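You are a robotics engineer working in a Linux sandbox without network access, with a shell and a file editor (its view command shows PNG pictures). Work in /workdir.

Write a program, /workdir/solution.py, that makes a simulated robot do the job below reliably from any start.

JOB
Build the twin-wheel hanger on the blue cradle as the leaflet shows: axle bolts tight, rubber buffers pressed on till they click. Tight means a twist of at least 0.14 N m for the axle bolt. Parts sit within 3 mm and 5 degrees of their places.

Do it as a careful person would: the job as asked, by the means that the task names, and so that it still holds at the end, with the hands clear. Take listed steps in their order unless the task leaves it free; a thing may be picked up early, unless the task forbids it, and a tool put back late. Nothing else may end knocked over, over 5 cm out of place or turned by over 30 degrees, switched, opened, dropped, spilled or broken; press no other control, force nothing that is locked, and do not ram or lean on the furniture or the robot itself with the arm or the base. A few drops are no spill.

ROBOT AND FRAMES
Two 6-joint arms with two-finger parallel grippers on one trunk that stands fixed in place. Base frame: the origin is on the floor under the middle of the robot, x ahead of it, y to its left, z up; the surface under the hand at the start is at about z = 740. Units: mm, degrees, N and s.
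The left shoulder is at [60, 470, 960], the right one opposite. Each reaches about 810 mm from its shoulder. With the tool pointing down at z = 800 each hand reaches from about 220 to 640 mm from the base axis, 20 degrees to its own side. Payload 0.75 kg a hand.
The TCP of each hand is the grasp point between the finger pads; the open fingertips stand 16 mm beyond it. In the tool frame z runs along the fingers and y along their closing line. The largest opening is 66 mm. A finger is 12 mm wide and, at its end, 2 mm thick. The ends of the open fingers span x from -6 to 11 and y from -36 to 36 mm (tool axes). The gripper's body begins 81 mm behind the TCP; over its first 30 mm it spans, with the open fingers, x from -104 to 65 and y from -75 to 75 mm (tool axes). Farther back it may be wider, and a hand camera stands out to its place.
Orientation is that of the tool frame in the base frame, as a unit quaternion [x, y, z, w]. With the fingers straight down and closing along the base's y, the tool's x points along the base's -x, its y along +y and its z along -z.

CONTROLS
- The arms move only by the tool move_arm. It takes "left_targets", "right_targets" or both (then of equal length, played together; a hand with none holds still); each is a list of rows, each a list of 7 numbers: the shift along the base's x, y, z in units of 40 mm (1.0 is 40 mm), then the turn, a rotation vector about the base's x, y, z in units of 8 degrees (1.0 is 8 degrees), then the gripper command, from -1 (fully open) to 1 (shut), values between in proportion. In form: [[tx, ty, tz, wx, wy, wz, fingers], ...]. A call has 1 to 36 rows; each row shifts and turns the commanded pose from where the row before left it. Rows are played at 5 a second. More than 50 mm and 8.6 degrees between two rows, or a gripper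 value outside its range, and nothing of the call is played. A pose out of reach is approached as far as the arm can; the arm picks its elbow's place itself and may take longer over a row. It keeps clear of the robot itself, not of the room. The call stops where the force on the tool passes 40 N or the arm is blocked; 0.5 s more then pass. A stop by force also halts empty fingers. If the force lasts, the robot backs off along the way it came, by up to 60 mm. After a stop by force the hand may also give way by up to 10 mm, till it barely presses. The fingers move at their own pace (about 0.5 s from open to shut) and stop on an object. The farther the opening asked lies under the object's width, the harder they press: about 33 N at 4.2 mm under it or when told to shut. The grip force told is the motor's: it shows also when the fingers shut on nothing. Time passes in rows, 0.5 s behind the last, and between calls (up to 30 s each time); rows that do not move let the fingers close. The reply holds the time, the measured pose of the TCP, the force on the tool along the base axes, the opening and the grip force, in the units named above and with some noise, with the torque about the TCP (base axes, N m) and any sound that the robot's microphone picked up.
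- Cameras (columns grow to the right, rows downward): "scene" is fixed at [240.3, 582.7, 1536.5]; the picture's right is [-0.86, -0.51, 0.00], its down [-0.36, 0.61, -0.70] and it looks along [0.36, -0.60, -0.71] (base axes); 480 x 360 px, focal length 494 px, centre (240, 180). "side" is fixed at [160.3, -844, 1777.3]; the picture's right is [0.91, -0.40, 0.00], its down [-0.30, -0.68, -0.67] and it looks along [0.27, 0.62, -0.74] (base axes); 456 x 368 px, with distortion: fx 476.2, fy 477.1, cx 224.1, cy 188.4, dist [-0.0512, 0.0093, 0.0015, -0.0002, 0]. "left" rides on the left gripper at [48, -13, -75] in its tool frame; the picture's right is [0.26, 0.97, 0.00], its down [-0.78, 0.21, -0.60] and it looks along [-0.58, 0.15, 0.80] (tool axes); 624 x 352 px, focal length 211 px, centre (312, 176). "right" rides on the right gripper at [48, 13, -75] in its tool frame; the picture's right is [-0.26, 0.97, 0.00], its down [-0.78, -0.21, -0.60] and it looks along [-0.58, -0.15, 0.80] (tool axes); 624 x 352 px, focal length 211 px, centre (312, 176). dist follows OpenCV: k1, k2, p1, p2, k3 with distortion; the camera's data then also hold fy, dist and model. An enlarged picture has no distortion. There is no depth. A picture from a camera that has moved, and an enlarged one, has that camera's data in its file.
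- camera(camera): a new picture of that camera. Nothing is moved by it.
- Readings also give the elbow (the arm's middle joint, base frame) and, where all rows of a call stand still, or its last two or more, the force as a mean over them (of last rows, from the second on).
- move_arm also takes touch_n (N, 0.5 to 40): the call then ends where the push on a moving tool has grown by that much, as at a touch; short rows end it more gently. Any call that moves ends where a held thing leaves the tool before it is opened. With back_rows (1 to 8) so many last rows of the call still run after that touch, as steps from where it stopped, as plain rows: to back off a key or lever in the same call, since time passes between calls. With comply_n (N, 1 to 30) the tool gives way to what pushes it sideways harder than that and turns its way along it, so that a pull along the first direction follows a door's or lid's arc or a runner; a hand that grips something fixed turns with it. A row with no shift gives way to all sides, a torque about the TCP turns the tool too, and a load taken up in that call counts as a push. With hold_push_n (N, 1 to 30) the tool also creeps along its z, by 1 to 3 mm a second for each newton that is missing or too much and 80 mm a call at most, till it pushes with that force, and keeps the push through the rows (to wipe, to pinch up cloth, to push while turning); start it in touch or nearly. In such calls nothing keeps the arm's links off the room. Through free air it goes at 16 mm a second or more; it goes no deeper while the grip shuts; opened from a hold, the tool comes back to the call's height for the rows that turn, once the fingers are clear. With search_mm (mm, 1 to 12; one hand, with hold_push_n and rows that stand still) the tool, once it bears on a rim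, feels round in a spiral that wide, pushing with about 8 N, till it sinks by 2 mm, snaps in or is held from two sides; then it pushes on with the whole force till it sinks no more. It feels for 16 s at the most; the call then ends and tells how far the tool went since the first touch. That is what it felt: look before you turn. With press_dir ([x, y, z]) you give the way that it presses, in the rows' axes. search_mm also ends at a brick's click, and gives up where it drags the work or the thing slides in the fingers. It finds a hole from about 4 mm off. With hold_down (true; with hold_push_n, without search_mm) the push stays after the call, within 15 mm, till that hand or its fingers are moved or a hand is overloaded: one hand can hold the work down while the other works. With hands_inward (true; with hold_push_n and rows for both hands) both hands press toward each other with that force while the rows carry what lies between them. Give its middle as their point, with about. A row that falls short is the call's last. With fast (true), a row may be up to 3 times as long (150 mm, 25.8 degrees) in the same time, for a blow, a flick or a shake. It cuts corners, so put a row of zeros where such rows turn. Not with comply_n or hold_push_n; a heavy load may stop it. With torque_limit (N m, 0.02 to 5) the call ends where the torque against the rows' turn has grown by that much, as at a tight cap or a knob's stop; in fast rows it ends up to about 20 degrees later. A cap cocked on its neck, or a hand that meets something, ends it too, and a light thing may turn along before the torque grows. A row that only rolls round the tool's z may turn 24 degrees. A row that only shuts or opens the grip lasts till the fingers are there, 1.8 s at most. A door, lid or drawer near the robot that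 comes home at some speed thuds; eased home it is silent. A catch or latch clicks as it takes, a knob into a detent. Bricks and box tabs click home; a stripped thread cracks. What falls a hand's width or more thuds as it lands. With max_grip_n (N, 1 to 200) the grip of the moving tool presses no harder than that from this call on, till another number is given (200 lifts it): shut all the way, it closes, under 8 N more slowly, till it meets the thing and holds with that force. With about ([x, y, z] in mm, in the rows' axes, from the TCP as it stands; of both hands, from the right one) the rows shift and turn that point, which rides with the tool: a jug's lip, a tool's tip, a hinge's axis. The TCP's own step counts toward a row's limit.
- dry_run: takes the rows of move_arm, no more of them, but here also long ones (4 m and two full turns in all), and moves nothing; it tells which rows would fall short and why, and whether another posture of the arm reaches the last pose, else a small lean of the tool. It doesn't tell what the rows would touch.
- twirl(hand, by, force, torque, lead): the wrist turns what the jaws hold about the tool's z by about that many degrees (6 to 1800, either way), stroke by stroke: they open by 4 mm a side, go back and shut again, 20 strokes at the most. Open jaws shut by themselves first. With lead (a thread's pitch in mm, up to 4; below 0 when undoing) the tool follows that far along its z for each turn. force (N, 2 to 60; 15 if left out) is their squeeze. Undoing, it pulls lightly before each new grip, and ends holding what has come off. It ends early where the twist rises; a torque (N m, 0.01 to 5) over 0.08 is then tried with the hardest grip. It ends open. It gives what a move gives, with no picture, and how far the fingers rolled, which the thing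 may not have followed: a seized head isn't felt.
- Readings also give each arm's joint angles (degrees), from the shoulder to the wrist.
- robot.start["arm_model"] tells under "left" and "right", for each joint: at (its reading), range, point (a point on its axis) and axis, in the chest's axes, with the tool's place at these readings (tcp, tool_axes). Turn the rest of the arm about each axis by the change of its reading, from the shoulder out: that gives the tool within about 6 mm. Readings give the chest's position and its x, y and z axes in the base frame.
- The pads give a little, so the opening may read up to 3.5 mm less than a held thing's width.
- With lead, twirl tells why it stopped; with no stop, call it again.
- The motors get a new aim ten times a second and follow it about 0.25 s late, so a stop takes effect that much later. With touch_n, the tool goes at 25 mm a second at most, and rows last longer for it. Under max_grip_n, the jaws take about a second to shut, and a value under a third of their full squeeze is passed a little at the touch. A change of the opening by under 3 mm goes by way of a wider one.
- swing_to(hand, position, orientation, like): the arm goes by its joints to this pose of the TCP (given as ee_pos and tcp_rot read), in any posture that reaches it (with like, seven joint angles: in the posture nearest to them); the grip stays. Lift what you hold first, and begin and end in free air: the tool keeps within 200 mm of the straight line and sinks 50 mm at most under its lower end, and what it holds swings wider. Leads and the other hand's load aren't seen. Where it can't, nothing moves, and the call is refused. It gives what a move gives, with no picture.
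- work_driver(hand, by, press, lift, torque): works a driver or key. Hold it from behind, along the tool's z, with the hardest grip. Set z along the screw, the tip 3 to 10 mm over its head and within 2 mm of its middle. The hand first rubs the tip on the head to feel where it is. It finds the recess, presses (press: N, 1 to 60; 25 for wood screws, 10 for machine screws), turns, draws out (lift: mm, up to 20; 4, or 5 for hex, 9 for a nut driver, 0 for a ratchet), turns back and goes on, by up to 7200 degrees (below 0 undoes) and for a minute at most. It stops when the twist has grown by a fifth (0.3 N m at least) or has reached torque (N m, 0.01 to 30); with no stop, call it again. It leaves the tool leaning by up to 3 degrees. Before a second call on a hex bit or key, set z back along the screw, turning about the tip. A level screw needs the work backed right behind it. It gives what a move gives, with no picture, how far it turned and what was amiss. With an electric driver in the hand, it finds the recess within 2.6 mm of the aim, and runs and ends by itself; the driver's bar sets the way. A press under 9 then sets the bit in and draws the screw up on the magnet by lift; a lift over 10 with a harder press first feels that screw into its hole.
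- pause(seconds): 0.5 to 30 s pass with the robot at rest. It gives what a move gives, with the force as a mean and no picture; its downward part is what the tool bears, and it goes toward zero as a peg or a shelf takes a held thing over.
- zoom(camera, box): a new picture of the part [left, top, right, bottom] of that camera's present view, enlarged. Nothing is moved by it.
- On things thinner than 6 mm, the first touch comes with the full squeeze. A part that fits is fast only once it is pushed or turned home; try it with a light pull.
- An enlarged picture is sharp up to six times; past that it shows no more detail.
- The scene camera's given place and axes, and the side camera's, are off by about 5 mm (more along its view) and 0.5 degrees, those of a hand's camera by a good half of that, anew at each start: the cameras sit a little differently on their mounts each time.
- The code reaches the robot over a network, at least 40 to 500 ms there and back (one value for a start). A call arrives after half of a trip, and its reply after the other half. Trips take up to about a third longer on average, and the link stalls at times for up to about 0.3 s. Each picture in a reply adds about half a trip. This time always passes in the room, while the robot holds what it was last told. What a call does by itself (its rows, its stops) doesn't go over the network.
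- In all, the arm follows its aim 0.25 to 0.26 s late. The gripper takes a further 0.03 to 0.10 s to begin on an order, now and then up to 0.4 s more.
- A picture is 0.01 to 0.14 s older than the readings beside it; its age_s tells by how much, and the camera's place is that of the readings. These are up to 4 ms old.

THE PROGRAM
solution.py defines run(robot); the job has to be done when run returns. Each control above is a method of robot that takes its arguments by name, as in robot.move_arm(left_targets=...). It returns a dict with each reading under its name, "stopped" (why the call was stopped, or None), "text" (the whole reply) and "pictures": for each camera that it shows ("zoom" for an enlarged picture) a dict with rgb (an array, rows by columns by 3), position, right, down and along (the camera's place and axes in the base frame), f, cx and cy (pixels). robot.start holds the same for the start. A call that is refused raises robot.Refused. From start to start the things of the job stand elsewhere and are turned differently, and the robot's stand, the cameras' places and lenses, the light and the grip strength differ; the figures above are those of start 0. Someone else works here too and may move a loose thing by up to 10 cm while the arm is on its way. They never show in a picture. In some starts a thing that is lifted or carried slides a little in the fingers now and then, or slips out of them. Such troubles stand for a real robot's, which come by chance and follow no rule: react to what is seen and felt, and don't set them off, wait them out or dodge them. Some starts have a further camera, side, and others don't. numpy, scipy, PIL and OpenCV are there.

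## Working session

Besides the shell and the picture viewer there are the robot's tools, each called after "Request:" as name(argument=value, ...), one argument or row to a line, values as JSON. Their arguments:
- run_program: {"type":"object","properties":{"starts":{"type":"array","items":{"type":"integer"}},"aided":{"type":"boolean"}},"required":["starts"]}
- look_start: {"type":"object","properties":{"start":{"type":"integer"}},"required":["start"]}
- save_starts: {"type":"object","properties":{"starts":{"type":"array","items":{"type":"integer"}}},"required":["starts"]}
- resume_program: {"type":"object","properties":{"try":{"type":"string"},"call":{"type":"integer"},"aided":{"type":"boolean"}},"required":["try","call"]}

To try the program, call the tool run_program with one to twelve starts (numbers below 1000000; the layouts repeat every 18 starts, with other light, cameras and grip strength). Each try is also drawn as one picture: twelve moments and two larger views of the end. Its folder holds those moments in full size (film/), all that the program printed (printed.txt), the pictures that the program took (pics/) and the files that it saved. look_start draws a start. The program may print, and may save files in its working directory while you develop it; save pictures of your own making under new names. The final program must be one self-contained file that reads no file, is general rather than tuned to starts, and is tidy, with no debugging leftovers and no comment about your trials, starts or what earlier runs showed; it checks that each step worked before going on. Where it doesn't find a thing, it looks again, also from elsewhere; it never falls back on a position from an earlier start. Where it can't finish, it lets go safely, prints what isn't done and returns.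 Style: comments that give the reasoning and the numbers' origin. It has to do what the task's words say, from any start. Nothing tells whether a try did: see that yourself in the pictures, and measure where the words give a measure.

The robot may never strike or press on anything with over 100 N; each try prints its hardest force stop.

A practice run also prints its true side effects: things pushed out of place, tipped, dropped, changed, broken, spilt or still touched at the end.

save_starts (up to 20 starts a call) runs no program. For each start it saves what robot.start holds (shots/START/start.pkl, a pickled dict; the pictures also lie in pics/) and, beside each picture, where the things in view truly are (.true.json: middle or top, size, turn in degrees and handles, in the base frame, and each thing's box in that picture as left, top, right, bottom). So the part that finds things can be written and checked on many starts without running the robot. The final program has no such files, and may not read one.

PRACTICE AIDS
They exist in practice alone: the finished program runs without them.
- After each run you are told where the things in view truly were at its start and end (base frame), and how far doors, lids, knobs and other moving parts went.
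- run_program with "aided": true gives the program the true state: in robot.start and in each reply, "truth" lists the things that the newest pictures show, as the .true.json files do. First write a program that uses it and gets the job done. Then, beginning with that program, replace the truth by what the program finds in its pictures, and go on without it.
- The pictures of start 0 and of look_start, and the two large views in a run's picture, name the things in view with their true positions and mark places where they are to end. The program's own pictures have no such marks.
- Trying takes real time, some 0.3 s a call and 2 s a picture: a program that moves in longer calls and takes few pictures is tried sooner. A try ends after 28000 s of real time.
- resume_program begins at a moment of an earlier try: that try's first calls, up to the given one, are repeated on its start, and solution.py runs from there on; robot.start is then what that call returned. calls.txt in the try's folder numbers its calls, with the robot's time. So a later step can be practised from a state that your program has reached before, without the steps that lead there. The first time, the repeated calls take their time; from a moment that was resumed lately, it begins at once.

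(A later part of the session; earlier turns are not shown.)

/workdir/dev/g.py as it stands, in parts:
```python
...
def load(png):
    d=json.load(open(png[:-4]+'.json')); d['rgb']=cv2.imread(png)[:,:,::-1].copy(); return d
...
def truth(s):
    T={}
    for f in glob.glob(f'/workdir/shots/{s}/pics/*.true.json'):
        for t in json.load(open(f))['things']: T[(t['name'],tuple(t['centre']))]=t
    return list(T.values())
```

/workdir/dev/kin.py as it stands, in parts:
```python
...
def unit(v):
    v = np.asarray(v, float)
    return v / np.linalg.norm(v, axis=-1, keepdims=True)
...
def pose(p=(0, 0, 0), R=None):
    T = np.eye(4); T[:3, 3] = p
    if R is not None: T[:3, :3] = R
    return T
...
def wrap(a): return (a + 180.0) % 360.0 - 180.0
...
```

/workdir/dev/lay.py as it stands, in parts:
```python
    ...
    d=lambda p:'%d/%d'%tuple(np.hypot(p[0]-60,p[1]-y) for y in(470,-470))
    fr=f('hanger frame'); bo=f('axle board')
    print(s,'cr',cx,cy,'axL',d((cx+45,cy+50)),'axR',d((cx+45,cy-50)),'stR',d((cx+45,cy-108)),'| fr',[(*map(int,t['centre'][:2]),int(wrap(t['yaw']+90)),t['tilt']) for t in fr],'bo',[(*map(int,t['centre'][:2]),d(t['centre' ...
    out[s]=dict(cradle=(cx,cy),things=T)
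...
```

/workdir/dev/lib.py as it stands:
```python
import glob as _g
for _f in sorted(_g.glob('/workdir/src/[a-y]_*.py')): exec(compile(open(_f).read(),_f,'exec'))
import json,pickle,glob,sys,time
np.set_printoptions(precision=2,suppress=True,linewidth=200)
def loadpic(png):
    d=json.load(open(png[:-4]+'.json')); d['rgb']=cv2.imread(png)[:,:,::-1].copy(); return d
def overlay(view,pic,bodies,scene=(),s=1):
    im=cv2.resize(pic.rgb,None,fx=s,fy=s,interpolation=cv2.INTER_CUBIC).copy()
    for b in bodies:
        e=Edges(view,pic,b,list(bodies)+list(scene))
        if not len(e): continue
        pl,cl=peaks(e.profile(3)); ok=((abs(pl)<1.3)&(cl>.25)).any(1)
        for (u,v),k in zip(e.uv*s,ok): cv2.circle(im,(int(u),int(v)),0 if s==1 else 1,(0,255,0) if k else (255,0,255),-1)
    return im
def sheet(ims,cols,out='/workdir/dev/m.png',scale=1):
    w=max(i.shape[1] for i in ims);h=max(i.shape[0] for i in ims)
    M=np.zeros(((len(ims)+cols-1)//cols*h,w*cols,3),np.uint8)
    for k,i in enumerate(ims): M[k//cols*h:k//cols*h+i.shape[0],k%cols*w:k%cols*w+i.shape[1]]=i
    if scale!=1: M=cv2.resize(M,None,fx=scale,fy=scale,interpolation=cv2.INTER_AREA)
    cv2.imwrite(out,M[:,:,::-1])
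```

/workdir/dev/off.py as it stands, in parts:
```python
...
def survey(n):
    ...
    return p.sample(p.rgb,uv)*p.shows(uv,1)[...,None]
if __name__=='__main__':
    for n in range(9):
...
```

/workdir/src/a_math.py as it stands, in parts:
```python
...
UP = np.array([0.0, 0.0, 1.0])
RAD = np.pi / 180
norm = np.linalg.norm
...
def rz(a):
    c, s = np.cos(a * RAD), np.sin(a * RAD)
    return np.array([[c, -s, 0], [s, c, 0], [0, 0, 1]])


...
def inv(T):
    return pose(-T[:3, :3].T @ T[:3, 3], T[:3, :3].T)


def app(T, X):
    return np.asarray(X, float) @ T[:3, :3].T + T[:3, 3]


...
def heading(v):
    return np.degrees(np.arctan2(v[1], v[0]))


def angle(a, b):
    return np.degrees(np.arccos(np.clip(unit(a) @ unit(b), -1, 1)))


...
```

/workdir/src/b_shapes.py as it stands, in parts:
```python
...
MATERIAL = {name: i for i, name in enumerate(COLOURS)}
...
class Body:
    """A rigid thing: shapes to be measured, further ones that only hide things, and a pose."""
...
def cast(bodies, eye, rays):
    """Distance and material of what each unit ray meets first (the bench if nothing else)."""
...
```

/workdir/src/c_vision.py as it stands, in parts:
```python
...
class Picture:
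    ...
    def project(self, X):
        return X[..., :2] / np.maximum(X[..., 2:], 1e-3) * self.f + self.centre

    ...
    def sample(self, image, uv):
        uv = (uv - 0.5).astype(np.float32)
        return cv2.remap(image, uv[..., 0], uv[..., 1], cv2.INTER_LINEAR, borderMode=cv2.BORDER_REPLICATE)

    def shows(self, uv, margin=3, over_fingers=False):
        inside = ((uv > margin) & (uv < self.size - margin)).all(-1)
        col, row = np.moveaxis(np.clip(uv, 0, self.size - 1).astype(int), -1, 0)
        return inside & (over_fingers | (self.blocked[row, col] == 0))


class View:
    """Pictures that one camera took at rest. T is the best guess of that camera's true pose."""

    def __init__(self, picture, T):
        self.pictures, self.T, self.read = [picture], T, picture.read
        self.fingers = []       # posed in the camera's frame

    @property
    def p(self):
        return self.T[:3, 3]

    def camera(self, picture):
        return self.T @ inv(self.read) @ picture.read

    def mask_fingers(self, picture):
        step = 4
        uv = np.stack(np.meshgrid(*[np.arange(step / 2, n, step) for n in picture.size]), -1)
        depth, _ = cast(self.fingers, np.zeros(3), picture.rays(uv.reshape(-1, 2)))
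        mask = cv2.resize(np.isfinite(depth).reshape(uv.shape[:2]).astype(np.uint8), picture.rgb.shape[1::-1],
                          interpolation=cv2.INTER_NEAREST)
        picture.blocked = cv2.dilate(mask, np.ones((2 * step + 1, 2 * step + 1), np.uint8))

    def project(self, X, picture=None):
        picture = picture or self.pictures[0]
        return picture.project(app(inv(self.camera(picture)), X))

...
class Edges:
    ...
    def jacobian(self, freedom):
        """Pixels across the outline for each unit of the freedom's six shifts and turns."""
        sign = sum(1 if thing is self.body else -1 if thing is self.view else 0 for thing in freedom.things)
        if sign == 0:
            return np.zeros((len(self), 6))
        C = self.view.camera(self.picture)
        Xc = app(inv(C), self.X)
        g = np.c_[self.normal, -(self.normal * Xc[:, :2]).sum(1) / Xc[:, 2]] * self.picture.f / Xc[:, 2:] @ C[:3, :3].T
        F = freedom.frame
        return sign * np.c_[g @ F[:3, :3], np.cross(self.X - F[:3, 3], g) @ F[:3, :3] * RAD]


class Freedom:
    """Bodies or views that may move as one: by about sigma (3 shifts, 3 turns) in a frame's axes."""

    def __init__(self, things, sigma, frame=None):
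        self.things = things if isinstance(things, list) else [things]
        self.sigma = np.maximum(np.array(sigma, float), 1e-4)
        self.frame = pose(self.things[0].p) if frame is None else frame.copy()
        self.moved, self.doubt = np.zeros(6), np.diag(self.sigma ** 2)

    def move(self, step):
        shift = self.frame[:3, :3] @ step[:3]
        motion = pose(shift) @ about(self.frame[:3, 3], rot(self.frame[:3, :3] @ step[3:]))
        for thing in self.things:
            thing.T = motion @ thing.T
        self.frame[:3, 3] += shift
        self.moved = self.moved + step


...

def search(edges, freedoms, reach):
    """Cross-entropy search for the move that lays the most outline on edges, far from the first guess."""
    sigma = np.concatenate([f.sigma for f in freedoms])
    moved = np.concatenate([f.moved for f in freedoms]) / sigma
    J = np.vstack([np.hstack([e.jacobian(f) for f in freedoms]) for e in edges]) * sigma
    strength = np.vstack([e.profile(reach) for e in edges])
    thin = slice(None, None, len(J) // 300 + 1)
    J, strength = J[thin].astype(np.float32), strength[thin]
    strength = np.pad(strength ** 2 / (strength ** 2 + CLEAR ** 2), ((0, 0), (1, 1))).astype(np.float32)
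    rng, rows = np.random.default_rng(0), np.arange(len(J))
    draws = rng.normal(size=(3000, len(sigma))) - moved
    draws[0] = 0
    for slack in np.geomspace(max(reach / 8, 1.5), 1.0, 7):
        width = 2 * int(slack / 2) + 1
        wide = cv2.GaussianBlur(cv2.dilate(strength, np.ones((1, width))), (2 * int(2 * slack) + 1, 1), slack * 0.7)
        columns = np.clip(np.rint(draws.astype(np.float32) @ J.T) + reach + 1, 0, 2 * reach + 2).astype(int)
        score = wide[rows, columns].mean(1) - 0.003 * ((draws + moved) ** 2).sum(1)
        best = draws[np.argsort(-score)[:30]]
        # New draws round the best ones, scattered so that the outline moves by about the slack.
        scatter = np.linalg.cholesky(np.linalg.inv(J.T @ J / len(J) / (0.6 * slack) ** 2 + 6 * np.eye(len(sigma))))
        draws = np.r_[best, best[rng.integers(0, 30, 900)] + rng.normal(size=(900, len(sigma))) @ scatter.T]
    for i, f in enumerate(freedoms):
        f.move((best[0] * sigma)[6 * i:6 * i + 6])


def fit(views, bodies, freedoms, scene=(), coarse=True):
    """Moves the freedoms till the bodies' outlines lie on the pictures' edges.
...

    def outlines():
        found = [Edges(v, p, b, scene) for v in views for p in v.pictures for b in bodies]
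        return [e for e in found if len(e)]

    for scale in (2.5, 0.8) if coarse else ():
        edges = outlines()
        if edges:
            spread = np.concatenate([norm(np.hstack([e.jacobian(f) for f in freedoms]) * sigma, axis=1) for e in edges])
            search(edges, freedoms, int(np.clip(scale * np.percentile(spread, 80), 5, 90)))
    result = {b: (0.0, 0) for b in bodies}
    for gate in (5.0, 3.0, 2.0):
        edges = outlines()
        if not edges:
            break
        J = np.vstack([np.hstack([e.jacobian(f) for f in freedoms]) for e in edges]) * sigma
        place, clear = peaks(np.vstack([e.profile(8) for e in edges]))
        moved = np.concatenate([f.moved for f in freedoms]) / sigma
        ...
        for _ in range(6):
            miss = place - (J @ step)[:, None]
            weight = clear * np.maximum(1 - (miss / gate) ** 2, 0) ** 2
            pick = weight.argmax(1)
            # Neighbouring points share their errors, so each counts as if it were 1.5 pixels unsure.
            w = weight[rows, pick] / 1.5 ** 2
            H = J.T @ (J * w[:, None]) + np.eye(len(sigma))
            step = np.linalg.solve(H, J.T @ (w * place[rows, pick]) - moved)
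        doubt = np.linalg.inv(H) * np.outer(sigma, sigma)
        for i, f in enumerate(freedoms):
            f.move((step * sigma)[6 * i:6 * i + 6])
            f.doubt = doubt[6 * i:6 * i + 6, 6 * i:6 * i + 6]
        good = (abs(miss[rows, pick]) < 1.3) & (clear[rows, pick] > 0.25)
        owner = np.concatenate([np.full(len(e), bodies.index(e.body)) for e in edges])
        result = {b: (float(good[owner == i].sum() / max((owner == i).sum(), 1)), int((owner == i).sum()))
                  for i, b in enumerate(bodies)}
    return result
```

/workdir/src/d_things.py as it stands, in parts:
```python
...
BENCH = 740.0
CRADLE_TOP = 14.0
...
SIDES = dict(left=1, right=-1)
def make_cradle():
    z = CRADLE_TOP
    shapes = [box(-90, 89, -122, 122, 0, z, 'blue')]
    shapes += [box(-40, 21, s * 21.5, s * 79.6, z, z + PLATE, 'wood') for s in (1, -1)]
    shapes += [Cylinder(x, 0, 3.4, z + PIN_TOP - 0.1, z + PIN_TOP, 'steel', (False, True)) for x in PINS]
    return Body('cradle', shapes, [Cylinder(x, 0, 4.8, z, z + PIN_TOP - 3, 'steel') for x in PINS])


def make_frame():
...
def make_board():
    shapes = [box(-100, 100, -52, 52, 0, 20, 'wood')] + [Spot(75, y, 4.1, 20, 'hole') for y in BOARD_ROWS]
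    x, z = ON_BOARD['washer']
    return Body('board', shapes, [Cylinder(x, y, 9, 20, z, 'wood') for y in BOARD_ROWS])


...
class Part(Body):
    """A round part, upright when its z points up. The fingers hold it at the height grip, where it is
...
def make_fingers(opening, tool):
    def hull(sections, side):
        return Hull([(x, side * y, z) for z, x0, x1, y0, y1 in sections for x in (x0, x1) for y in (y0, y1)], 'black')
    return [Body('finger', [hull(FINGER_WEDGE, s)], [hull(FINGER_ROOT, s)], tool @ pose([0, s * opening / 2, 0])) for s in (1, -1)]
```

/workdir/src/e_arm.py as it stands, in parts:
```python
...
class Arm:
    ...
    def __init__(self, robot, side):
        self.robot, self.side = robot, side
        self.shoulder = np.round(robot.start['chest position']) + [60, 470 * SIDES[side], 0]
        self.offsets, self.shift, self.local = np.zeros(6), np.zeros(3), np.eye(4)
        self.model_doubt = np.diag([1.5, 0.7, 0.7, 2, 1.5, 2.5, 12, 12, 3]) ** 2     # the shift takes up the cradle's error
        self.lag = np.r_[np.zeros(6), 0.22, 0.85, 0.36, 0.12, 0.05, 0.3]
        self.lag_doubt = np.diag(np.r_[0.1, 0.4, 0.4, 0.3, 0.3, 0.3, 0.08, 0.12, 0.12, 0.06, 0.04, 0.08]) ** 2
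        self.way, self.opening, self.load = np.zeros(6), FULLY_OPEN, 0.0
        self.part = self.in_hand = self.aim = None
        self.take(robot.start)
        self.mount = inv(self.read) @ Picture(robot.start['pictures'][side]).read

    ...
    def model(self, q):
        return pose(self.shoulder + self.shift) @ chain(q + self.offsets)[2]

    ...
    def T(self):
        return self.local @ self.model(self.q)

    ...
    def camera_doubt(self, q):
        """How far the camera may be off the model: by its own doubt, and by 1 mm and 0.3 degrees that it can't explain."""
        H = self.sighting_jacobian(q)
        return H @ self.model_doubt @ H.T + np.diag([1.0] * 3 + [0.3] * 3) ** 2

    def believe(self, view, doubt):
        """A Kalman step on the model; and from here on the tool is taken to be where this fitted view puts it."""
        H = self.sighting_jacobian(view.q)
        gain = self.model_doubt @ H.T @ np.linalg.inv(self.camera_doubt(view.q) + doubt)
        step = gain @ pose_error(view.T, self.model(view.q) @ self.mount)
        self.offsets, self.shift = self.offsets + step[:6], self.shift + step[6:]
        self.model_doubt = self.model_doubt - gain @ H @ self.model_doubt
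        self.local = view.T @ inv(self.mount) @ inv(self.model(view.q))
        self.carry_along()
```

```bash
cd /workdir/dev; cat > t1.py <<'E'
from off import *
ims=[]
for n,s in ((1,'left'),(3,'right'),(2,'left'),(7,'right')):
    A,V=survey(n); v=V[s][0]; F=make_fingers(v.opening,v.T@inv(A[s].mount))
    for f in F: f.held=True
    v.fingers=[]
    print(v.opening,[p.f for p in v.pictures])
    for p in v.pictures:
        im=overlay(v,p,F); ims.append(im)
sheet(ims[:4],2)
E
python3 t1.py; python3 -c "
import pickle,numpy as np
np.set_printoptions(precision=2,suppress=True)
print(pickle.load(open('mounts.pkl','rb')))" | head -30
```

```text
66.0 [211.2, 570.9]
66.1 [211.2, 571.1]
66.1 [211.2, 573.1]
65.9 [211.2, 567.5]
[('left', array([[  0.25,  -0.77,  -0.58,  45.45],
       [  0.97,   0.21,   0.14, -13.96],
       [  0.01,  -0.6 ,   0.8 , -74.  ],
       [  0.  ,   0.  ,   0.  ,   1.  ]])), ('right', array([[ -0.26,  -0.78,  -0.57,  43.42],
       [  0.97,  -0.21,  -0.15,  11.15],
       [  0.  ,  -0.59,   0.8 , -74.62],
       [  0.  ,   0.  ,   0.  ,   1.  ]])), ('left', array([[  0.26,  -0.78,  -0.57,  52.14],
       [  0.97,   0.21,   0.15, -12.74],
       [  0.  ,  -0.59,   0.81, -77.15],
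       [  0.  ,   0.  ,   0.  ,   1.  ]])), ('right', array([[ -0.26,  -0.78,  -0.58,  49.34],
       [  0.97,  -0.21,  -0.15,  15.17],
       [ -0.  ,  -0.6 ,   0.8 , -74.46],
       [  0.  ,   0.  ,   0.  ,   1.  ]])), ('left', array([[  0.26,  -0.77,  -0.58,  48.93],
       [  0.97,   0.21,   0.15, -11.17],
       [  0.  ,  -0.6 ,   0.8 , -75.68],
       [  0.  ,   0.  ,   0.  ,   1.  ]])), ('right', array([[ -0.26,  -0.78,  -0.57,  48.21],
       [  0.97,  -0.21,  -0.15,  11.62],
       [ -0.  ,  -0.59,   0.81, -72.97],
       [  0.  ,   0.  ,   0.  ,   1.  ]])), ('left', array([[  0.26,  -0.77,  -0.58,  47.16],
       [  0.97,   0.21,   0.15, -14.61],
       [  0.  ,  -0.6 ,   0.8 , -73.21],
       [  0.  ,   0.  ,   0.  ,   1.  ]])), ('right', array([[ -0.26,  -0.78,  -0.58,  46.59],
       [  0.97,  -0.21,  -0.15,  10.83],
       [ -0.  ,  -0.6 ,   0.8 , -76.09],
       [  0.  ,   0.  ,   0.  ,   1.  ]])), ('left', array([[  0.26,  -0.77,  -0.58,  44.68],
       [  0.97,   0.21,   0.15, -12.7 ],
       [  0.  ,  -0.6 ,   0.8 , -75.51],
       [  0.  ,   0.  ,   0.  ,   1.  ]])), ('right', array([[ -0.26,  -0.77,  -0.58,  46.06],
       [  0.97,  -0.21,  -0.15,   8.93],
       [ -0.  ,  -0.6 ,   0.8 , -70.05],
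```

View /workdir/dev/m.png

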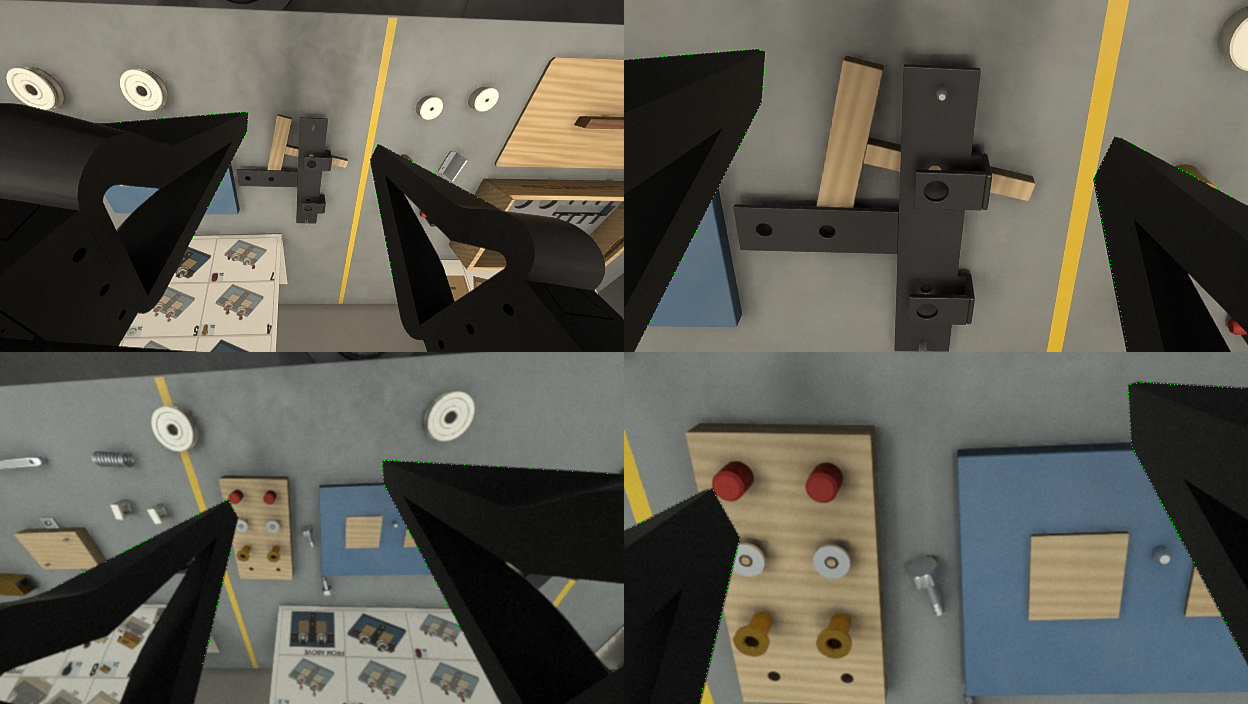

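```bash
cd /workdir/dev; cat > ../src/f_find.py <<'E'


# ----------------------------------------------------------------------------------------------
# Finding things: patches of the right colour and shape in a map of the bench give first guesses
# ----------------------------------------------------------------------------------------------

CELL = 3.0
GRID = np.stack(np.meshgrid(np.arange(200, 800, CELL), np.arange(-600, 600, CELL), [0.0], indexing='ij'), -1)[:, :, 0]


def ramp(x, zero, one):
    return np.clip((x - zero) / (one - zero), 0, 1)


def bench_map(view, z):
    """The view's tones as if everything lay at this height, and where it shows the bench at all."""
    picture = view.pictures[0]
    uv = view.project(GRID + z * UP)
    return picture.sample(picture.tones, uv), picture.shows(uv) & (app(inv(view.T), GRID + z * UP)[..., 2] > 0)


def likeness(t, material):
    """From 0 to 1, how much tones (taken against the bench's grey) look like a material."""
    light, warm, purple = np.moveaxis(t, -1, 0)
    plain = ramp(abs(warm), 0.45, 0.3)
    if material == 'steel':     # it mirrors its surroundings: specks both lighter and darker than they are
        around = cv2.medianBlur(np.uint8(np.clip(128 + 80 * light, 0, 255)), 21) / 80 - 1.6
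        return ramp(abs(light - around), 0.08, 0.2) * plain
    return dict(blue=ramp(warm, -0.25, -0.5), dark=ramp(light, -0.35, -0.6) * plain,
                white=ramp(light, 0.15, 0.3) * plain, zinc=ramp(light, 0.0, 0.15) * ramp(abs(warm), 0.3, 0.15),
                wood=ramp(warm, 0.25, 0.4), red=ramp(purple, 0.4, 0.8) * ramp(warm, 0.4, 0.8),
                brass=ramp(warm, 1.0, 1.4) * ramp(purple, 0.2, 0))[material]


def footprint(body, material, yaw):
    """A template: positive where the body shows this material from above, negative in a band round it."""
    reach = int(150 / CELL) if not isinstance(body, Part) else int(45 / CELL)
    xy = np.stack(np.meshgrid(*[np.arange(-reach, reach + 1) * CELL] * 2, [0.0], indexing='ij'), -1).reshape(-1, 3)
    eye = 1e5 * UP
    depth, seen = cast([Body('', body.shapes, body.hiding, pose(R=rz(yaw)))], eye, unit(xy - eye))
    inside = (seen == MATERIAL[material]).reshape(2 * reach + 1, -1)
    covered = np.isfinite(depth).reshape(inside.shape).astype(np.uint8)
    band = cv2.dilate(covered, np.ones((9, 9))) > covered
    return np.float32(inside / inside.sum() - band / band.sum())


def guesses(views, material, z, templates, known=(), count=4):
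    """The best matches of the templates, best first: score, place, the template's key and the view."""
    found = []
    for view in views:
        t, seen = bench_map(view, z)
        if known:
            seen[seen] = cast(known, view.p, unit(GRID[seen] + z * UP - view.p))[0] == np.inf
        vote = np.float32((likeness(t - view.grey, material) - 0.5) * seen)
        for key, template in templates.items():
            score = cv2.filter2D(vote, -1, template, borderType=cv2.BORDER_CONSTANT)
            tops = np.argwhere((score == cv2.dilate(score, np.ones((11, 11)))) & (score > 0.15))
            found += [(score[i, j], GRID[i, j] + z * UP, key, view) for i, j in tops]
    best = []
    for guess in sorted(found, key=lambda g: -g[0]):
        if len(best) < count and all(norm(guess[1] - other[1]) > 30 for other in best):
            best.append(guess)
    return best
E
cat >> off.py <<'E'
E
python3 - <<'E'
s=open('off.py').read()
i=s.index("if __name__")
s=s[:i]+'''
def calibrated(n,verbose=False):
    A,V=survey(n); cr=make_cradle()
    for s in SIDES:
        grey=np.median(np.vstack([t[m] for t,m in (bench_map(v,BENCH) for v in V[s])]),0)
        for v in V[s]: v.grey=grey
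    G=guesses(V['left']+V['right'],'blue',BENCH+CRADLE_TOP,{y:footprint(cr,'blue',y) for y in (-8,-4,0,4,8)},count=2)
    sc,p,yaw,_=G[0]; cr.T=pose([p[0],p[1],BENCH],rz(yaw))
    if verbose: print(n,[(round(float(g_[0]),2),g_[1],g_[2]) for g_ in G])
    for s in SIDES:
        a=A[s]
        for v in (V[s][1],V[s][2],V[s][0]):
            v.T=a.model(v.q)@a.mount; f=Freedom(v,np.sqrt(np.diag(a.camera_doubt(v.q))))
            sh,cnt=fit(v,[cr],[f])[cr]
            if verbose: print('   ',s,round(sh,2),cnt,f.moved,np.sqrt(np.diag(f.doubt)))
            if sh>.6 and cnt>40: a.believe(v,f.doubt)
            else: v.T=a.model(v.q)@a.mount
        if verbose: print('  ',a.offsets,a.shift)
    return A,V,cr
if __name__=='__main__':
    for n in range(9): calibrated(n,True)
'''
open('off.py','w').write(s)
E
time python3 off.py | cut -c1-140
```

```text
0 [(0.54, array([557.,  -9., 754.]), 0), (0.33, array([ 557., -102.,  754.]), 0)]
    left 0.97 108 [15.48 -9.05 -1.31  0.35  0.51  2.36] [4.71 2.48 3.91 0.45 0.77 0.26]
    left 0.99 144 [ 2.09 -2.13  0.32  0.14  0.32  0.07] [2.43 1.26 2.1  0.24 0.36 0.24]
    left 0.96 70 [-0.36 -0.53 -0.15 -0.08  0.19 -0.04] [2.2  1.93 1.97 0.31 0.25 0.24]
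   [ 0.39  0.29  0.03  0.21  0.34 -1.98] [ 13.7  -10.93  -0.07]
    right 0.98 133 [ 14.52 -14.74  -0.79   1.3    1.39   1.84] [3.25 3.81 3.66 0.62 0.59 0.28]
    right 1.0 144 [ 0.88 -2.43 -1.24  0.43  0.2   0.05] [2.05 1.53 1.7  0.27 0.35 0.22]
    right 0.99 318 [ 1.66  0.07 -0.98 -0.18  0.2   0.13] [1.12 1.48 1.22 0.21 0.2  0.14]
   [-0.85  0.13  0.1   2.07 -0.03 -2.77] [ 13.01 -11.24  -0.78]
1 [(0.59, array([494., -18., 754.]), 4), (0.34, array([ 500., -114.,  754.]), 4)]
    left 1.0 159 [-11.42 -24.1   -3.66  -1.06   1.12   5.95] [3.9  1.78 3.44 0.41 0.63 0.2 ]
    left 1.0 94 [-0.56  4.34 -0.44  0.79 -0.25  0.21] [2.34 1.42 2.3  0.25 0.41 0.22]
    left 1.0 68 [-0.14 -2.94  0.85 -0.94  0.03 -0.19] [2.14 1.82 2.   0.29 0.25 0.26]
   [ 2.76  0.5   0.03 -1.4   0.01 -2.75] [-19.22 -32.02  -0.72]
    right 0.99 179 [ 13.87 -28.8    1.05   3.38   1.78   2.05] [3.86 2.7  2.84 0.48 0.65 0.21]
    right 0.99 98 [-0.18  2.85 -0.11  0.89  0.26  0.35] [2.32 1.65 1.79 0.28 0.4  0.23]
    right 1.0 290 [-0.08 -4.39 -2.28 -0.7  -0.25  0.09] [1.02 1.43 1.13 0.21 0.19 0.13]
   [ 1.23 -0.31  0.21  3.39 -0.72 -0.98] [ 23.08 -38.89  -0.96]
2 [(0.53, array([497.,  99., 754.]), 0), (0.35, array([500., 144., 754.]), -4)]
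    left 1.0 167 [ 5.68 -0.35 -2.37  0.46  0.55 -0.36] [3.79 2.62 2.72 0.46 0.66 0.2 ]
    left 1.0 97 [ 0.52 -0.15 -0.25  0.03  0.04  0.08] [2.2  1.68 1.69 0.28 0.39 0.22]
    left 1.0 234 [-0.24  0.34 -1.16  0.06  0.16  0.06] [0.96 1.54 1.23 0.22 0.19 0.17]
   [0.   0.23 0.23 0.09 0.2  0.29] [ 5.76 -0.85 -0.67]
    right 0.94 135 [ 9.32 -6.33 -3.01 -2.23 -0.31  0.97] [4.99 1.73 3.76 0.46 0.82 0.23]
    right 0.88 94 [ 0.04  1.11 -0.29  0.15 -0.04  0.08] [2.6  1.67 2.59 0.26 0.47 0.22]
    right 0.84 69 [ 0.77 -1.05  0.02 -0.32  0.   -0.41] [2.32 1.87 2.11 0.3  0.29 0.28]
   [ 0.54  0.22  0.27 -1.91  0.66 -0.16] [10.1  -4.67  0.04]
3 [(0.55, array([497., -42., 754.]), 4), (0.33, array([494., -96., 754.]), 4)]
    left 0.99 154 [-9.65 -2.29 -5.13  2.78 -2.38  1.97] [4.43 1.89 3.07 0.4  0.7  0.24]
    left 0.99 82 [-2.04  3.19 -0.21  0.6  -0.38  0.06] [2.49 1.61 2.39 0.26 0.44 0.21]
    left 1.0 35 [-0.24 -1.12  1.66 -0.45 -0.53 -0.43] [2.06 1.8  1.88 0.29 0.27 0.25]
   [ 1.1   0.24  0.12  3.39 -0.5  -1.31] [-14.87 -11.09  -1.  ]
    right 1.0 151 [14.84 -5.69 -4.33  0.8   1.97  0.9 ] [3.41 2.77 2.71 0.5  0.63 0.21]
    right 1.0 80 [0.16 4.64 0.   0.76 0.29 0.22] [2.08 1.79 1.85 0.3  0.39 0.23]
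    right 1.0 357 [ 1.01 -2.46 -2.59 -1.08 -0.16  0.18] [0.82 1.25 0.96 0.19 0.16 0.12]
   [2.01 0.25 0.49 1.52 0.33 0.99] [ 28.28 -17.26  -1.54]
4 [(0.54, array([437.,  -9., 754.]), -4), (0.33, array([440., -39., 754.]), 4)]
    left 1.0 156 [16.25 -2.39 -7.23  2.23 -1.49 -4.61] [3.15 1.42 2.81 0.35 0.5  0.24]
    left 0.98 49 [-0.83 -2.62  1.25 -0.76  0.09 -0.16] [2.39 1.81 2.49 0.28 0.42 0.21]
    left 1.0 91 [ 0.1   2.29  0.19  1.05 -0.43 -0.  ] [1.67 1.15 1.45 0.2  0.24 0.15]
   [-3.23  0.29  0.23  2.9  -0.65  0.77] [22.34  8.33 -1.07]
    right 0.99 148 [-13.24  -4.69  -6.15  -0.33  -1.74  -1.  ] [4.24 2.2  2.42 0.4  0.69 0.29]
    right 0.94 52 [ 0.16 -3.11 -0.53 -0.64  0.05 -0.34] [2.72 1.92 1.99 0.31 0.48 0.23]
    right 0.99 242 [-4.81  3.91  0.46  0.64 -0.69 -0.05] [1.4  1.34 1.15 0.21 0.23 0.13]
   [-2.1   0.31 -0.06 -1.3  -1.09 -0.95] [-27.47   8.5   -0.99]
5 [(0.57, array([500.,  63., 754.]), 0), (0.32, array([500., 156., 754.]), 0)]
    left 1.0 181 [ 8.58 19.21 -2.6  -2.64  1.58 -0.04] [3.59 1.9  2.73 0.37 0.6  0.2 ]
    left 1.0 108 [ 0.75  0.43 -0.48 -0.19  0.17 -0.06] [2.21 1.36 1.86 0.25 0.38 0.23]
    left 1.0 162 [ 0.71 -0.95 -1.79  0.04  0.04  0.03] [1.41 1.66 1.51 0.28 0.24 0.16]
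   [ 1.21  0.15  0.23 -3.05 -0.31  1.68] [ 7.13 16.46 -1.15]
    right 1.0 185 [10.63  5.05 -2.24  2.12  1.89 -0.92] [3.76 1.91 2.79 0.37 0.61 0.21]
    right 0.98 107 [-0.12 -0.13 -0.51 -0.01  0.08 -0.  ] [2.29 1.37 1.96 0.25 0.39 0.23]
    right 0.93 149 [ 0.38  1.16  0.15  0.02 -0.01  0.05] [1.6  1.58 1.54 0.25 0.22 0.15]
   [-0.71  0.32  0.03  2.55 -0.37  0.07] [ 7.84  4.27 -0.6 ]
6 [(0.5, array([542.,   9., 754.]), 4), (0.38, array([557., -48., 754.]), 4)]
    left 1.0 109 [-11.25  -0.42  -2.03   2.98  -0.19   2.04] [4.78 2.4  3.93 0.45 0.8  0.26]
    left 1.0 168 [-2.75  2.84 -1.45  0.75 -0.66  0.1 ] [2.03 1.23 1.95 0.23 0.34 0.2 ]
    left 0.96 77 [-0.03 -2.7   0.53 -0.67 -0.13 -0.16] [1.98 1.86 1.92 0.31 0.24 0.24]
   [ 2.07  0.35  0.11  2.59  0.57 -0.15] [-20.25 -15.74  -0.42]
    right 1.0 151 [11.73 -1.99 -3.08 -1.24 -0.34  1.91] [3.45 3.26 3.51 0.54 0.62 0.26]
    right 1.0 157 [ 1.66  3.41 -0.47  1.05  0.28  0.22] [1.89 1.44 1.67 0.26 0.32 0.23]
    right 1.0 186 [ 0.98 -3.28 -1.27 -0.91 -0.16 -0.06] [1.24 1.71 1.42 0.27 0.22 0.2 ]
   [ 2.64  0.12  0.35 -1.08  0.12  0.89] [ 25.28 -14.23  -0.57]
7 [(0.5, array([440.,  93., 754.]), 0), (0.44, array([410.,  78., 754.]), 4)]
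    left 1.0 144 [ 1.21 -2.94 -5.29  0.81 -0.46 -0.8 ] [4.22 2.14 2.32 0.4  0.7  0.29]
    left 1.0 51 [-0.6   0.22  0.22 -0.04  0.08 -0.01] [2.71 1.91 1.92 0.3  0.48 0.23]
    left 1.0 214 [-1.58  0.01  1.17  0.17 -0.27 -0.04] [1.35 1.38 1.15 0.22 0.22 0.14]
   [-0.52  0.36  0.11  1.06 -0.38  0.09] [ 0.12 -2.09 -0.58]
    right 1.0 148 [-1.73 -5.45 -3.1   3.22 -0.27 -5.77] [3.31 1.5  3.14 0.36 0.51 0.29]
    right 1.0 27 [-0.9   0.87  0.36  0.33  0.14 -0.07] [2.53 2.15 2.79 0.34 0.43 0.35]
    right 1.0 108 [-1.16  0.97  0.01 -0.34 -0.19 -0.18] [2.24 1.23 1.74 0.21 0.31 0.17]
   [-1.27 -0.06 -0.04  1.67 -1.6   4.39] [-7.99 -6.47 -0.98]
8 [(0.61, array([485.,  -6., 754.]), 0), (0.35, array([482., -36., 754.]), 0)]
    left 1.0 166 [-1.95 -3.43 -5.22  1.81 -0.09  1.26] [3.93 1.54 2.71 0.35 0.64 0.21]
    left 0.92 90 [-0.38 -0.83  0.07 -0.14 -0.04 -0.04] [2.31 1.38 2.17 0.24 0.42 0.21]
    left 0.86 77 [-0.81  0.75  0.96  0.22 -0.24 -0.31] [1.95 1.59 1.65 0.24 0.24 0.21]
   [-0.61  0.36  0.23  1.79  0.32 -2.02] [-1.01 -2.4  -0.58]
    right 1.0 196 [-3.93 -2.91 -1.43  0.38 -0.81 -0.32] [3.59 2.3  2.49 0.4  0.62 0.18]
    right 1.0 90 [-0.31  0.6  -0.6  -0.09 -0.   -0.06] [2.19 1.7  1.71 0.28 0.39 0.22]
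    right 1.0 260 [-3.5  -0.42 -0.67  0.23 -0.46 -0.05] [1.02 1.45 1.22 0.22 0.19 0.13]
   [ 0.06  0.03  0.01 -0.42 -0.92  0.49] [-7.09 -3.61 -0.34]
real	0m6.297s
user	0m10.514s
sys	0m0.085s
```

```bash
cd /workdir/dev; python3 - <<'E'
p='/workdir/src/c_vision.py'; s=open(p).read()
def rep(a,b,n=1):
    global s
    assert s.count(a)>=1,a
    s=s.replace(a,b)
rep('''    """Bodies or views that may move as one: by about sigma (3 shifts, 3 turns) in a frame's axes."""
''','''    """Bodies or views that may move as one, by 3 shifts and 3 turns in a frame's axes. Sigma gives six
    standard deviations or their covariance; after a fit, doubt is the covariance that is left."""
''')
rep('''        self.sigma = np.maximum(np.array(sigma, float), 1e-4)
''','''        self.doubt = np.diag(np.maximum(sigma, 1e-4) ** 2) if np.ndim(sigma) == 1 else sigma
        self.root = np.linalg.cholesky(self.doubt)
''')
rep("        self.moved, self.doubt = np.zeros(6), np.diag(self.sigma ** 2)\n","        self.steps = np.zeros(6)        # how far it has moved, in standard deviations\n")
rep('''    def move(self, step):
        shift''','''    @property
    def moved(self):
        return self.root @ self.steps

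    def move(self, steps):
        step = self.root @ steps
        shift''')
rep("        self.moved = self.moved + step\n","        self.steps = self.steps + steps\n")
rep('''"""Pixels across the outline for each unit of the freedom's six shifts and turns."""''','''"""Pixels across the outline for a standard deviation of each of the freedom's six moves."""''')
rep("np.cross(self.X - F[:3, 3], g) @ F[:3, :3] * RAD]","np.cross(self.X - F[:3, 3], g) @ F[:3, :3] * RAD] @ freedom.root")
rep('''    sigma = np.concatenate([f.sigma for f in freedoms])
    moved = np.concatenate([f.moved for f in freedoms]) / sigma
    J = np.vstack([np.hstack([e.jacobian(f) for f in freedoms]) for e in edges]) * sigma
''','''    moved = np.concatenate([f.steps for f in freedoms])
    J = stacked(edges, freedoms)
''')
rep('''def search(edges''','''def stacked(edges, freedoms):
    return np.vstack([np.hstack([e.jacobian(f) for f in freedoms]) for e in edges])


def search(edges''')
rep("len(sigma)","len(moved)")
rep("f.move((best[0] * sigma)[6 * i:6 * i + 6])","f.move(best[0, 6 * i:6 * i + 6])")
rep('''    sigma = np.concatenate([f.sigma for f in freedoms])

''','\n')
rep('''            spread = np.concatenate([norm(np.hstack([e.jacobian(f) for f in freedoms]) * sigma, axis=1) for e in edges])
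''','''            spread = norm(stacked(edges, freedoms), axis=1)
''')
rep("        J = np.vstack([np.hstack([e.jacobian(f) for f in freedoms]) for e in edges]) * sigma\n","        J = stacked(edges, freedoms)\n")
rep("moved = np.concatenate([f.moved for f in freedoms]) / sigma","moved = np.concatenate([f.steps for f in freedoms])")
rep('''        doubt = np.linalg.inv(H) * np.outer(sigma, sigma)
''','')
rep('''            f.move((step * sigma)[6 * i:6 * i + 6])
            f.doubt = doubt[6 * i:6 * i + 6, 6 * i:6 * i + 6]
''','''            own = slice(6 * i, 6 * i + 6)
            f.move(step[own])
            f.doubt = f.root @ np.linalg.inv(H)[own, own] @ f.root.T
''')
open(p,'w').write(s)
p='/workdir/src/e_arm.py'; s=open(p).read()
rep('''        gain = self.model_doubt @ H.T @ np.linalg.inv(self.camera_doubt(view.q) + doubt)
''','''        before = self.camera_doubt(view.q)
        gain = self.model_doubt @ H.T @ np.linalg.inv(before)
''')
rep("self.model_doubt - gain @ H @ self.model_doubt","self.model_doubt - gain @ (before - doubt) @ gain.T")
rep('''        self.model_doubt = np.diag([1.5, 0.7, 0.7, 2, 1.5, 2.5, 12, 12, 3]) ** 2     # the shift takes up the cradle's error
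''','''        # All places are counted from the cradle, so the shift and the waist also take up the error of its first guess.
        askew = np.r_[1, np.zeros(5), np.cross(UP, self.shoulder - [500, 0, 0]) * RAD]
        self.model_doubt = np.diag([0.7, 0.6, 0.6, 2, 1.2, 2.5, 15, 15, 2]) ** 2 + 1.5 ** 2 * np.outer(askew, askew)
''')
open(p,'w').write(s)
s=open('off.py').read()
rep("np.sqrt(np.diag(a.camera_doubt(v.q)))","a.camera_doubt(v.q)")
rep("for y in (-8,-4,0,4,8)","for y in (0,)")
open('off.py','w').write(s)
E
cat > t2.py <<'E'
from off import *
for n in range(9):
    A,V,cr=calibrated(n)
    print(n,*[f"{a.offsets} {a.shift}" for a in A.values()])
    T=g.truth(n); d=(A['left'].shift+A['right'].shift)/2; d[2]=0
    tr=lambda name:[np.array(t['centre'])+d for t in T if t['name']==name]
    views=V['left']+V['right']; out=[]
    def rep(name,G,tn):
        return name+' '+' '.join(f"{g_[0]:.2f}/{min([norm((g_[1]-c)[:2]) for c in tr(tn)]+[999]):.0f}" for g_ in G)
    fr=make_frame(); t=time.time()
    G=guesses(views,'dark',BENCH+16,{y:footprint(fr,'dark',y) for y in range(0,360,10)},[cr],3)
    out.append(rep('fr',[(a,b+rz(c)@[-48.5,0,0]) for a,b,c,_ in G],'hanger frame'))
    out.append(rep('bo',guesses(views,'wood',BENCH+20,{y:footprint(make_board(),'wood',y) for y in range(-90,90,10)},[cr],3),'axle board'))
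    out.append(rep('wh',guesses(views,'white',BENCH+14,{0:footprint(Part('wheel'),'white',0)},[cr],4),'nylon wheel'))
    out.append(rep('bu',guesses(views,'red',BENCH+32,{0:footprint(Part('buffer'),'red',0)},[cr],3),'rubber buffer'))
    print('   ',' | '.join(out),round(time.time()-t,1))
E
python3 t2.py
```

```text
0 [ 0.4   0.18  0.07  0.09  0.69 -1.9 ] [ 16.71 -11.55   0.14] [-0.42  0.23  0.07  2.39 -0.07 -2.54] [ 17.22 -16.27  -0.44]
    fr 0.67/11 0.44/42 0.42/98 | bo 0.78/7 0.41/65 0.40/79 | wh 0.79/4 0.75/6 0.60/366 0.55/352 | bu 0.87/6 0.86/6 0.75/683 2.5
1 [ 0.53  0.36  0.16 -1.2  -0.16 -1.28] [  4.36 -14.15  -0.46] [-1.1   0.05  0.01  3.55 -1.2   0.48] [ -2.21 -23.46  -0.8 ]
    fr 0.68/5 0.37/40 0.37/107 | bo 0.81/1 0.39/64 0.38/48 | wh 0.87/3 0.86/3 0.62/335 0.56/358 | bu 0.85/3 0.82/0 0.70/720 2.5
2 [-0.1   0.28  0.26  0.03  0.05  0.22] [ 5.97  0.57 -0.57] [ 0.85  0.25  0.25 -1.87  0.7   0.12] [12.28 -6.58  0.03]
    fr 0.30/638 0.29/709 0.24/641 | bo 0.63/9 0.51/392 0.45/452 | wh 0.87/3 0.79/1 0.59/353 0.57/455 | bu 0.89/2 0.83/5 0.69/665 2.5
3 [-0.63  0.21  0.05  3.82 -1.26  0.66] [ 7.28  2.72 -0.76] [-0.58  0.49  0.36  1.54  0.14  2.29] [ 8.17  2.51 -0.94]
    fr 0.75/7 0.38/110 0.37/115 | bo 0.77/11 0.45/875 0.39/71 | wh 0.87/7 0.86/4 0.62/403 0.54/410 | bu 0.88/7 0.80/6 0.60/715 2.4
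4 [-0.44  0.29  0.19  3.03 -0.34 -0.38] [ -8.06 -11.57  -0.6 ] [ 0.71  0.27  0.11 -1.93 -1.95 -1.79] [-12.3  -10.53  -1.2 ]
    fr 0.71/5 0.39/105 0.37/48 | bo 0.83/2 0.41/55 0.39/89 | wh 0.90/5 0.86/3 0.58/346 0.57/434 | bu 0.85/3 0.84/4 0.73/690 2.4
5 [ 0.83  0.35  0.24 -3.33 -0.56  1.43] [ 9.3 21.1 -0.9] [-0.72  0.29  0.04  2.6  -0.23  0.04] [ 8.95  4.7  -0.33]
    fr 0.31/610 0.31/20 0.30/104 | bo 0.82/5 0.47/48 0.45/81 | wh 0.89/2 0.76/2 0.57/387 0.56/562 | bu 0.78/2 0.77/2 0.74/709 2.4
6 [-0.58  0.3   0.25  2.96  0.08  0.84] [-0.54  7.8  -0.46] [ 0.07  0.32  0.25 -0.83 -0.06  2.09] [-2.56  6.85 -0.6 ]
    fr 0.61/6 0.44/300 0.43/355 | bo 0.92/4 0.45/81 0.41/39 | wh 0.87/1 0.82/1 0.60/358 0.60/449 | bu 0.85/2 0.83/4 0.74/698 2.4
7 [-0.44  0.29  0.15  1.25 -0.4   0.09] [-1.22 -3.73 -0.49] [-1.53 -0.02 -0.1   1.47 -1.6   4.28] [-11.41  -4.23  -0.58]
    fr 0.49/7 0.31/108 0.30/731 | bo 0.87/7 0.44/434 0.44/88 | wh 0.84/7 0.69/6 0.54/440 0.50/402 | bu 0.83/11 0.81/9 0.78/667 2.3
8 [-0.55  0.33  0.25  1.98  0.21 -2.05] [-2.97 -3.5  -0.42] [ 0.04  0.15  0.06 -0.69 -1.5   0.53] [-11.18  -4.24  -0.85]
    fr 0.59/4 0.36/40 0.34/101 | bo 0.86/1 0.43/86 0.39/48 | wh 0.88/3 0.81/5 0.60/392 0.57/539 | bu 0.91/4 0.87/2 0.71/689 2.3
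```

```bash
cd /workdir/dev; cat > t3.py <<'E'
from off import *
ims=[]
for n in (2,5,7):
    A,V,cr=calibrated(n)
    for v in V['left'][:2]:
        p=v.pictures[0]; ims.append(p.rgb[:260,130:500])
        t=p.tones-v.grey
    v=V['left'][0]; t=v.pictures[0].tones-v.grey
    ims.append(np.repeat(np.uint8(np.clip(128+120*t[:260,130:500,:1],0,255)),3,2))
    T=[t_ for t_ in g.truth(n) if t_['name']=='hanger frame'][0]; c=np.array(T['centre']); c=c+rz(T['yaw']+90)@[48,0,-10]
    for v in V['left'][:2]:
        uv=v.project(c+A['left'].shift); print(n,v.pictures[0].sample(v.pictures[0].tones,uv[None,None])[0,0]-v.grey)
sheet(ims,3)
E
python3 t3.py
```

```text
2 [-0.31  0.01  0.05]
2 [-0.27  0.01  0.08]
5 [-0.38  0.01  0.05]
5 [-0.58  0.    0.06]
7 [-0.52 -0.01  0.05]
7 [-0.27  0.01  0.06]
```

View /workdir/dev/m.png

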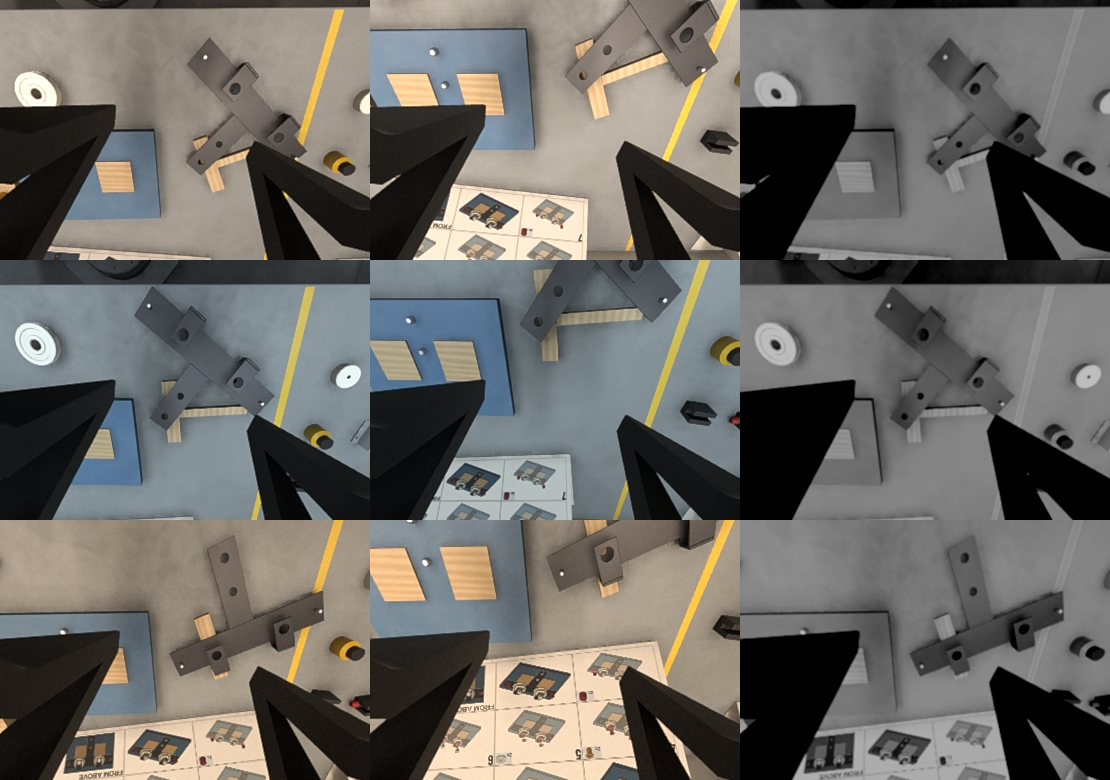

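```bash
cd /workdir/dev; sed -i 's/dark=ramp(light, -0.35, -0.6) \* plain/dark=ramp(light - 2 * purple, -0.15, -0.45) * plain/' ../src/f_find.py
cat > t2.py <<'E'
from off import *
def disc(r0,r1,r2):
    n=int(r2/CELL); d=norm(np.mgrid[-n:n+1,-n:n+1]*CELL,axis=0); a=d<r0; b=(d>r1)&(d<r2); return np.float32(a/a.sum()-b/b.sum())
for n in range(9):
    A,V,cr=calibrated(n)
    T=g.truth(n); d=(A['left'].shift+A['right'].shift)/2; d[2]=0
    tr=lambda name:[np.array(t['centre'])+d for t in T if t['name']==name]
    views=V['left']+V['right']; out=[]
    def rep(name,G,tn):
        return name+' '+' '.join(f"{g_[0]:.2f}/{min([norm((g_[1]-c)[:2]) for c in tr(tn)]+[999]):.0f}" for g_ in G)
    fr=make_frame(); t=time.time()
    G=guesses(views,'dark',BENCH+16,{y:footprint(fr,'dark',y) for y in range(0,360,10)},[cr],2)
    out.append(rep('fr',[(a,b+rz(c)@[-48.5,0,0]) for a,b,c,_ in G],'hanger frame'))
    _,p,yaw,v=G[0]; fr.T=pose([*p[:2],750],rz(yaw)); f=Freedom(fr,[6,6,5,4,4,4])
    sh=fit(V['left'],[fr],[f],[cr])[fr]; tt=[t for t in T if t['name']=='hanger frame'][0]
    out.append(f"{sh[0]:.2f} {app(fr.T,[-48.5,0,14])-A['left'].shift-tt['centre']} yaw {wrap(heading(fr.T[:3,0])-tt['yaw']-90):.1f} tilt {angle(fr.T[:3,2],UP):.1f}/{tt['tilt']}")
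    bo=make_board(); G=guesses(views,'wood',BENCH+20,{y:footprint(bo,'wood',y) for y in range(-90,90,10)},[cr],1)
    bo.T=pose([*G[0][1][:2],BENCH],rz(G[0][2])); fit(V['right'],[bo],[Freedom(bo,[5,5,0,0,0,4])],[cr])
    W=[]
    for _,p,_,v in guesses(views,'white',BENCH+14,{0:footprint(Part('wheel'),'white',0)},[cr],2):
        w=Part('wheel'); w.T=pose([*p[:2],BENCH]); s=fit(v,[w],[Freedom(w,[4,4,0,0,0,0])]); W.append(w)
    out.append(rep('bolt',guesses(views,'steel',BENCH+8,{0:disc(17,28,40)},[cr,fr,bo,*W],12),'axle bolt'))
    print(n,' | '.join(out))
E
python3 t2.py
```

```text
0 fr 0.61/11 0.46/41 | 0.88 [-0.34  3.21 -2.17] yaw -0.6 tilt 6.0/6 | bolt 0.95/692 0.92/773 0.88/130 0.87/707 0.81/180 0.78/777 0.66/182 0.63/811 0.63/179 0.62/182 0.61/5 0.58/302
1 fr 0.60/5 0.40/40 | 0.85 [-0.24 -3.33 -2.61] yaw 0.2 tilt 5.3/5 | bolt 0.96/608 0.95/690 0.93/598 0.90/141 0.85/677 0.84/184 0.77/701 0.70/311 0.68/6 0.68/755 0.66/262 0.66/408
2 fr 0.66/6 0.34/54 | 0.83 [ 0.88 -0.45 -2.61] yaw -0.4 tilt 4.5/5 | bolt 0.94/117 0.92/175 0.92/745 0.86/719 0.66/193 0.65/116 0.64/327 0.63/290 0.62/105 0.62/339 0.61/12 0.59/119
3 fr 0.70/9 0.36/47 | 0.74 [ 2.95  4.85 -4.85] yaw -0.0 tilt 0.8/0 | bolt 0.99/614 0.97/561 0.96/697 0.84/310 0.83/243 0.82/666 0.80/662 0.67/17 0.67/296 0.65/157 0.65/686 0.64/307
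4 fr 0.65/5 0.43/108 | 0.87 [ 2.57  3.91 -2.16] yaw 0.2 tilt 0.6/0 | bolt 0.97/598 0.94/669 0.92/622 0.87/54 0.83/684 0.81/113 0.73/720 0.69/227 0.68/799 0.67/430 0.63/376 0.63/334
5 fr 0.58/1 0.32/616 | 0.84 [ 0.59 -7.87 -3.83] yaw 0.2 tilt 5.7/6 | bolt 0.95/568 0.93/207 0.89/245 0.89/503 0.80/633 0.73/513 0.73/356 0.69/136 0.63/266 0.62/5 0.60/180 0.60/302
6 fr 0.60/6 0.45/52 | 0.77 [ 0.1   2.57 -4.67] yaw 0.3 tilt 0.8/0 | bolt 0.98/606 0.93/686 0.89/534 0.85/182 0.84/648 0.82/215 0.72/634 0.67/63 0.65/276 0.63/394 0.61/11 0.61/102
7 fr 0.71/7 0.35/111 | 0.85 [ 0.65 -1.87 -2.86] yaw -0.1 tilt 0.7/0 | bolt 0.95/528 0.92/239 0.88/209 0.86/554 0.75/87 0.75/6 0.69/359 0.67/239 0.66/555 0.66/436 0.65/586 0.63/15
8 fr 0.52/6 0.34/50 | 0.76 [-1.87 -1.39 -2.54] yaw 0.2 tilt 0.6/0 | bolt 0.93/500 0.93/576 0.92/423 0.86/186 0.85/533 0.81/224 0.74/523 0.69/548 0.65/118 0.64/107 0.63/278 0.61/157
```

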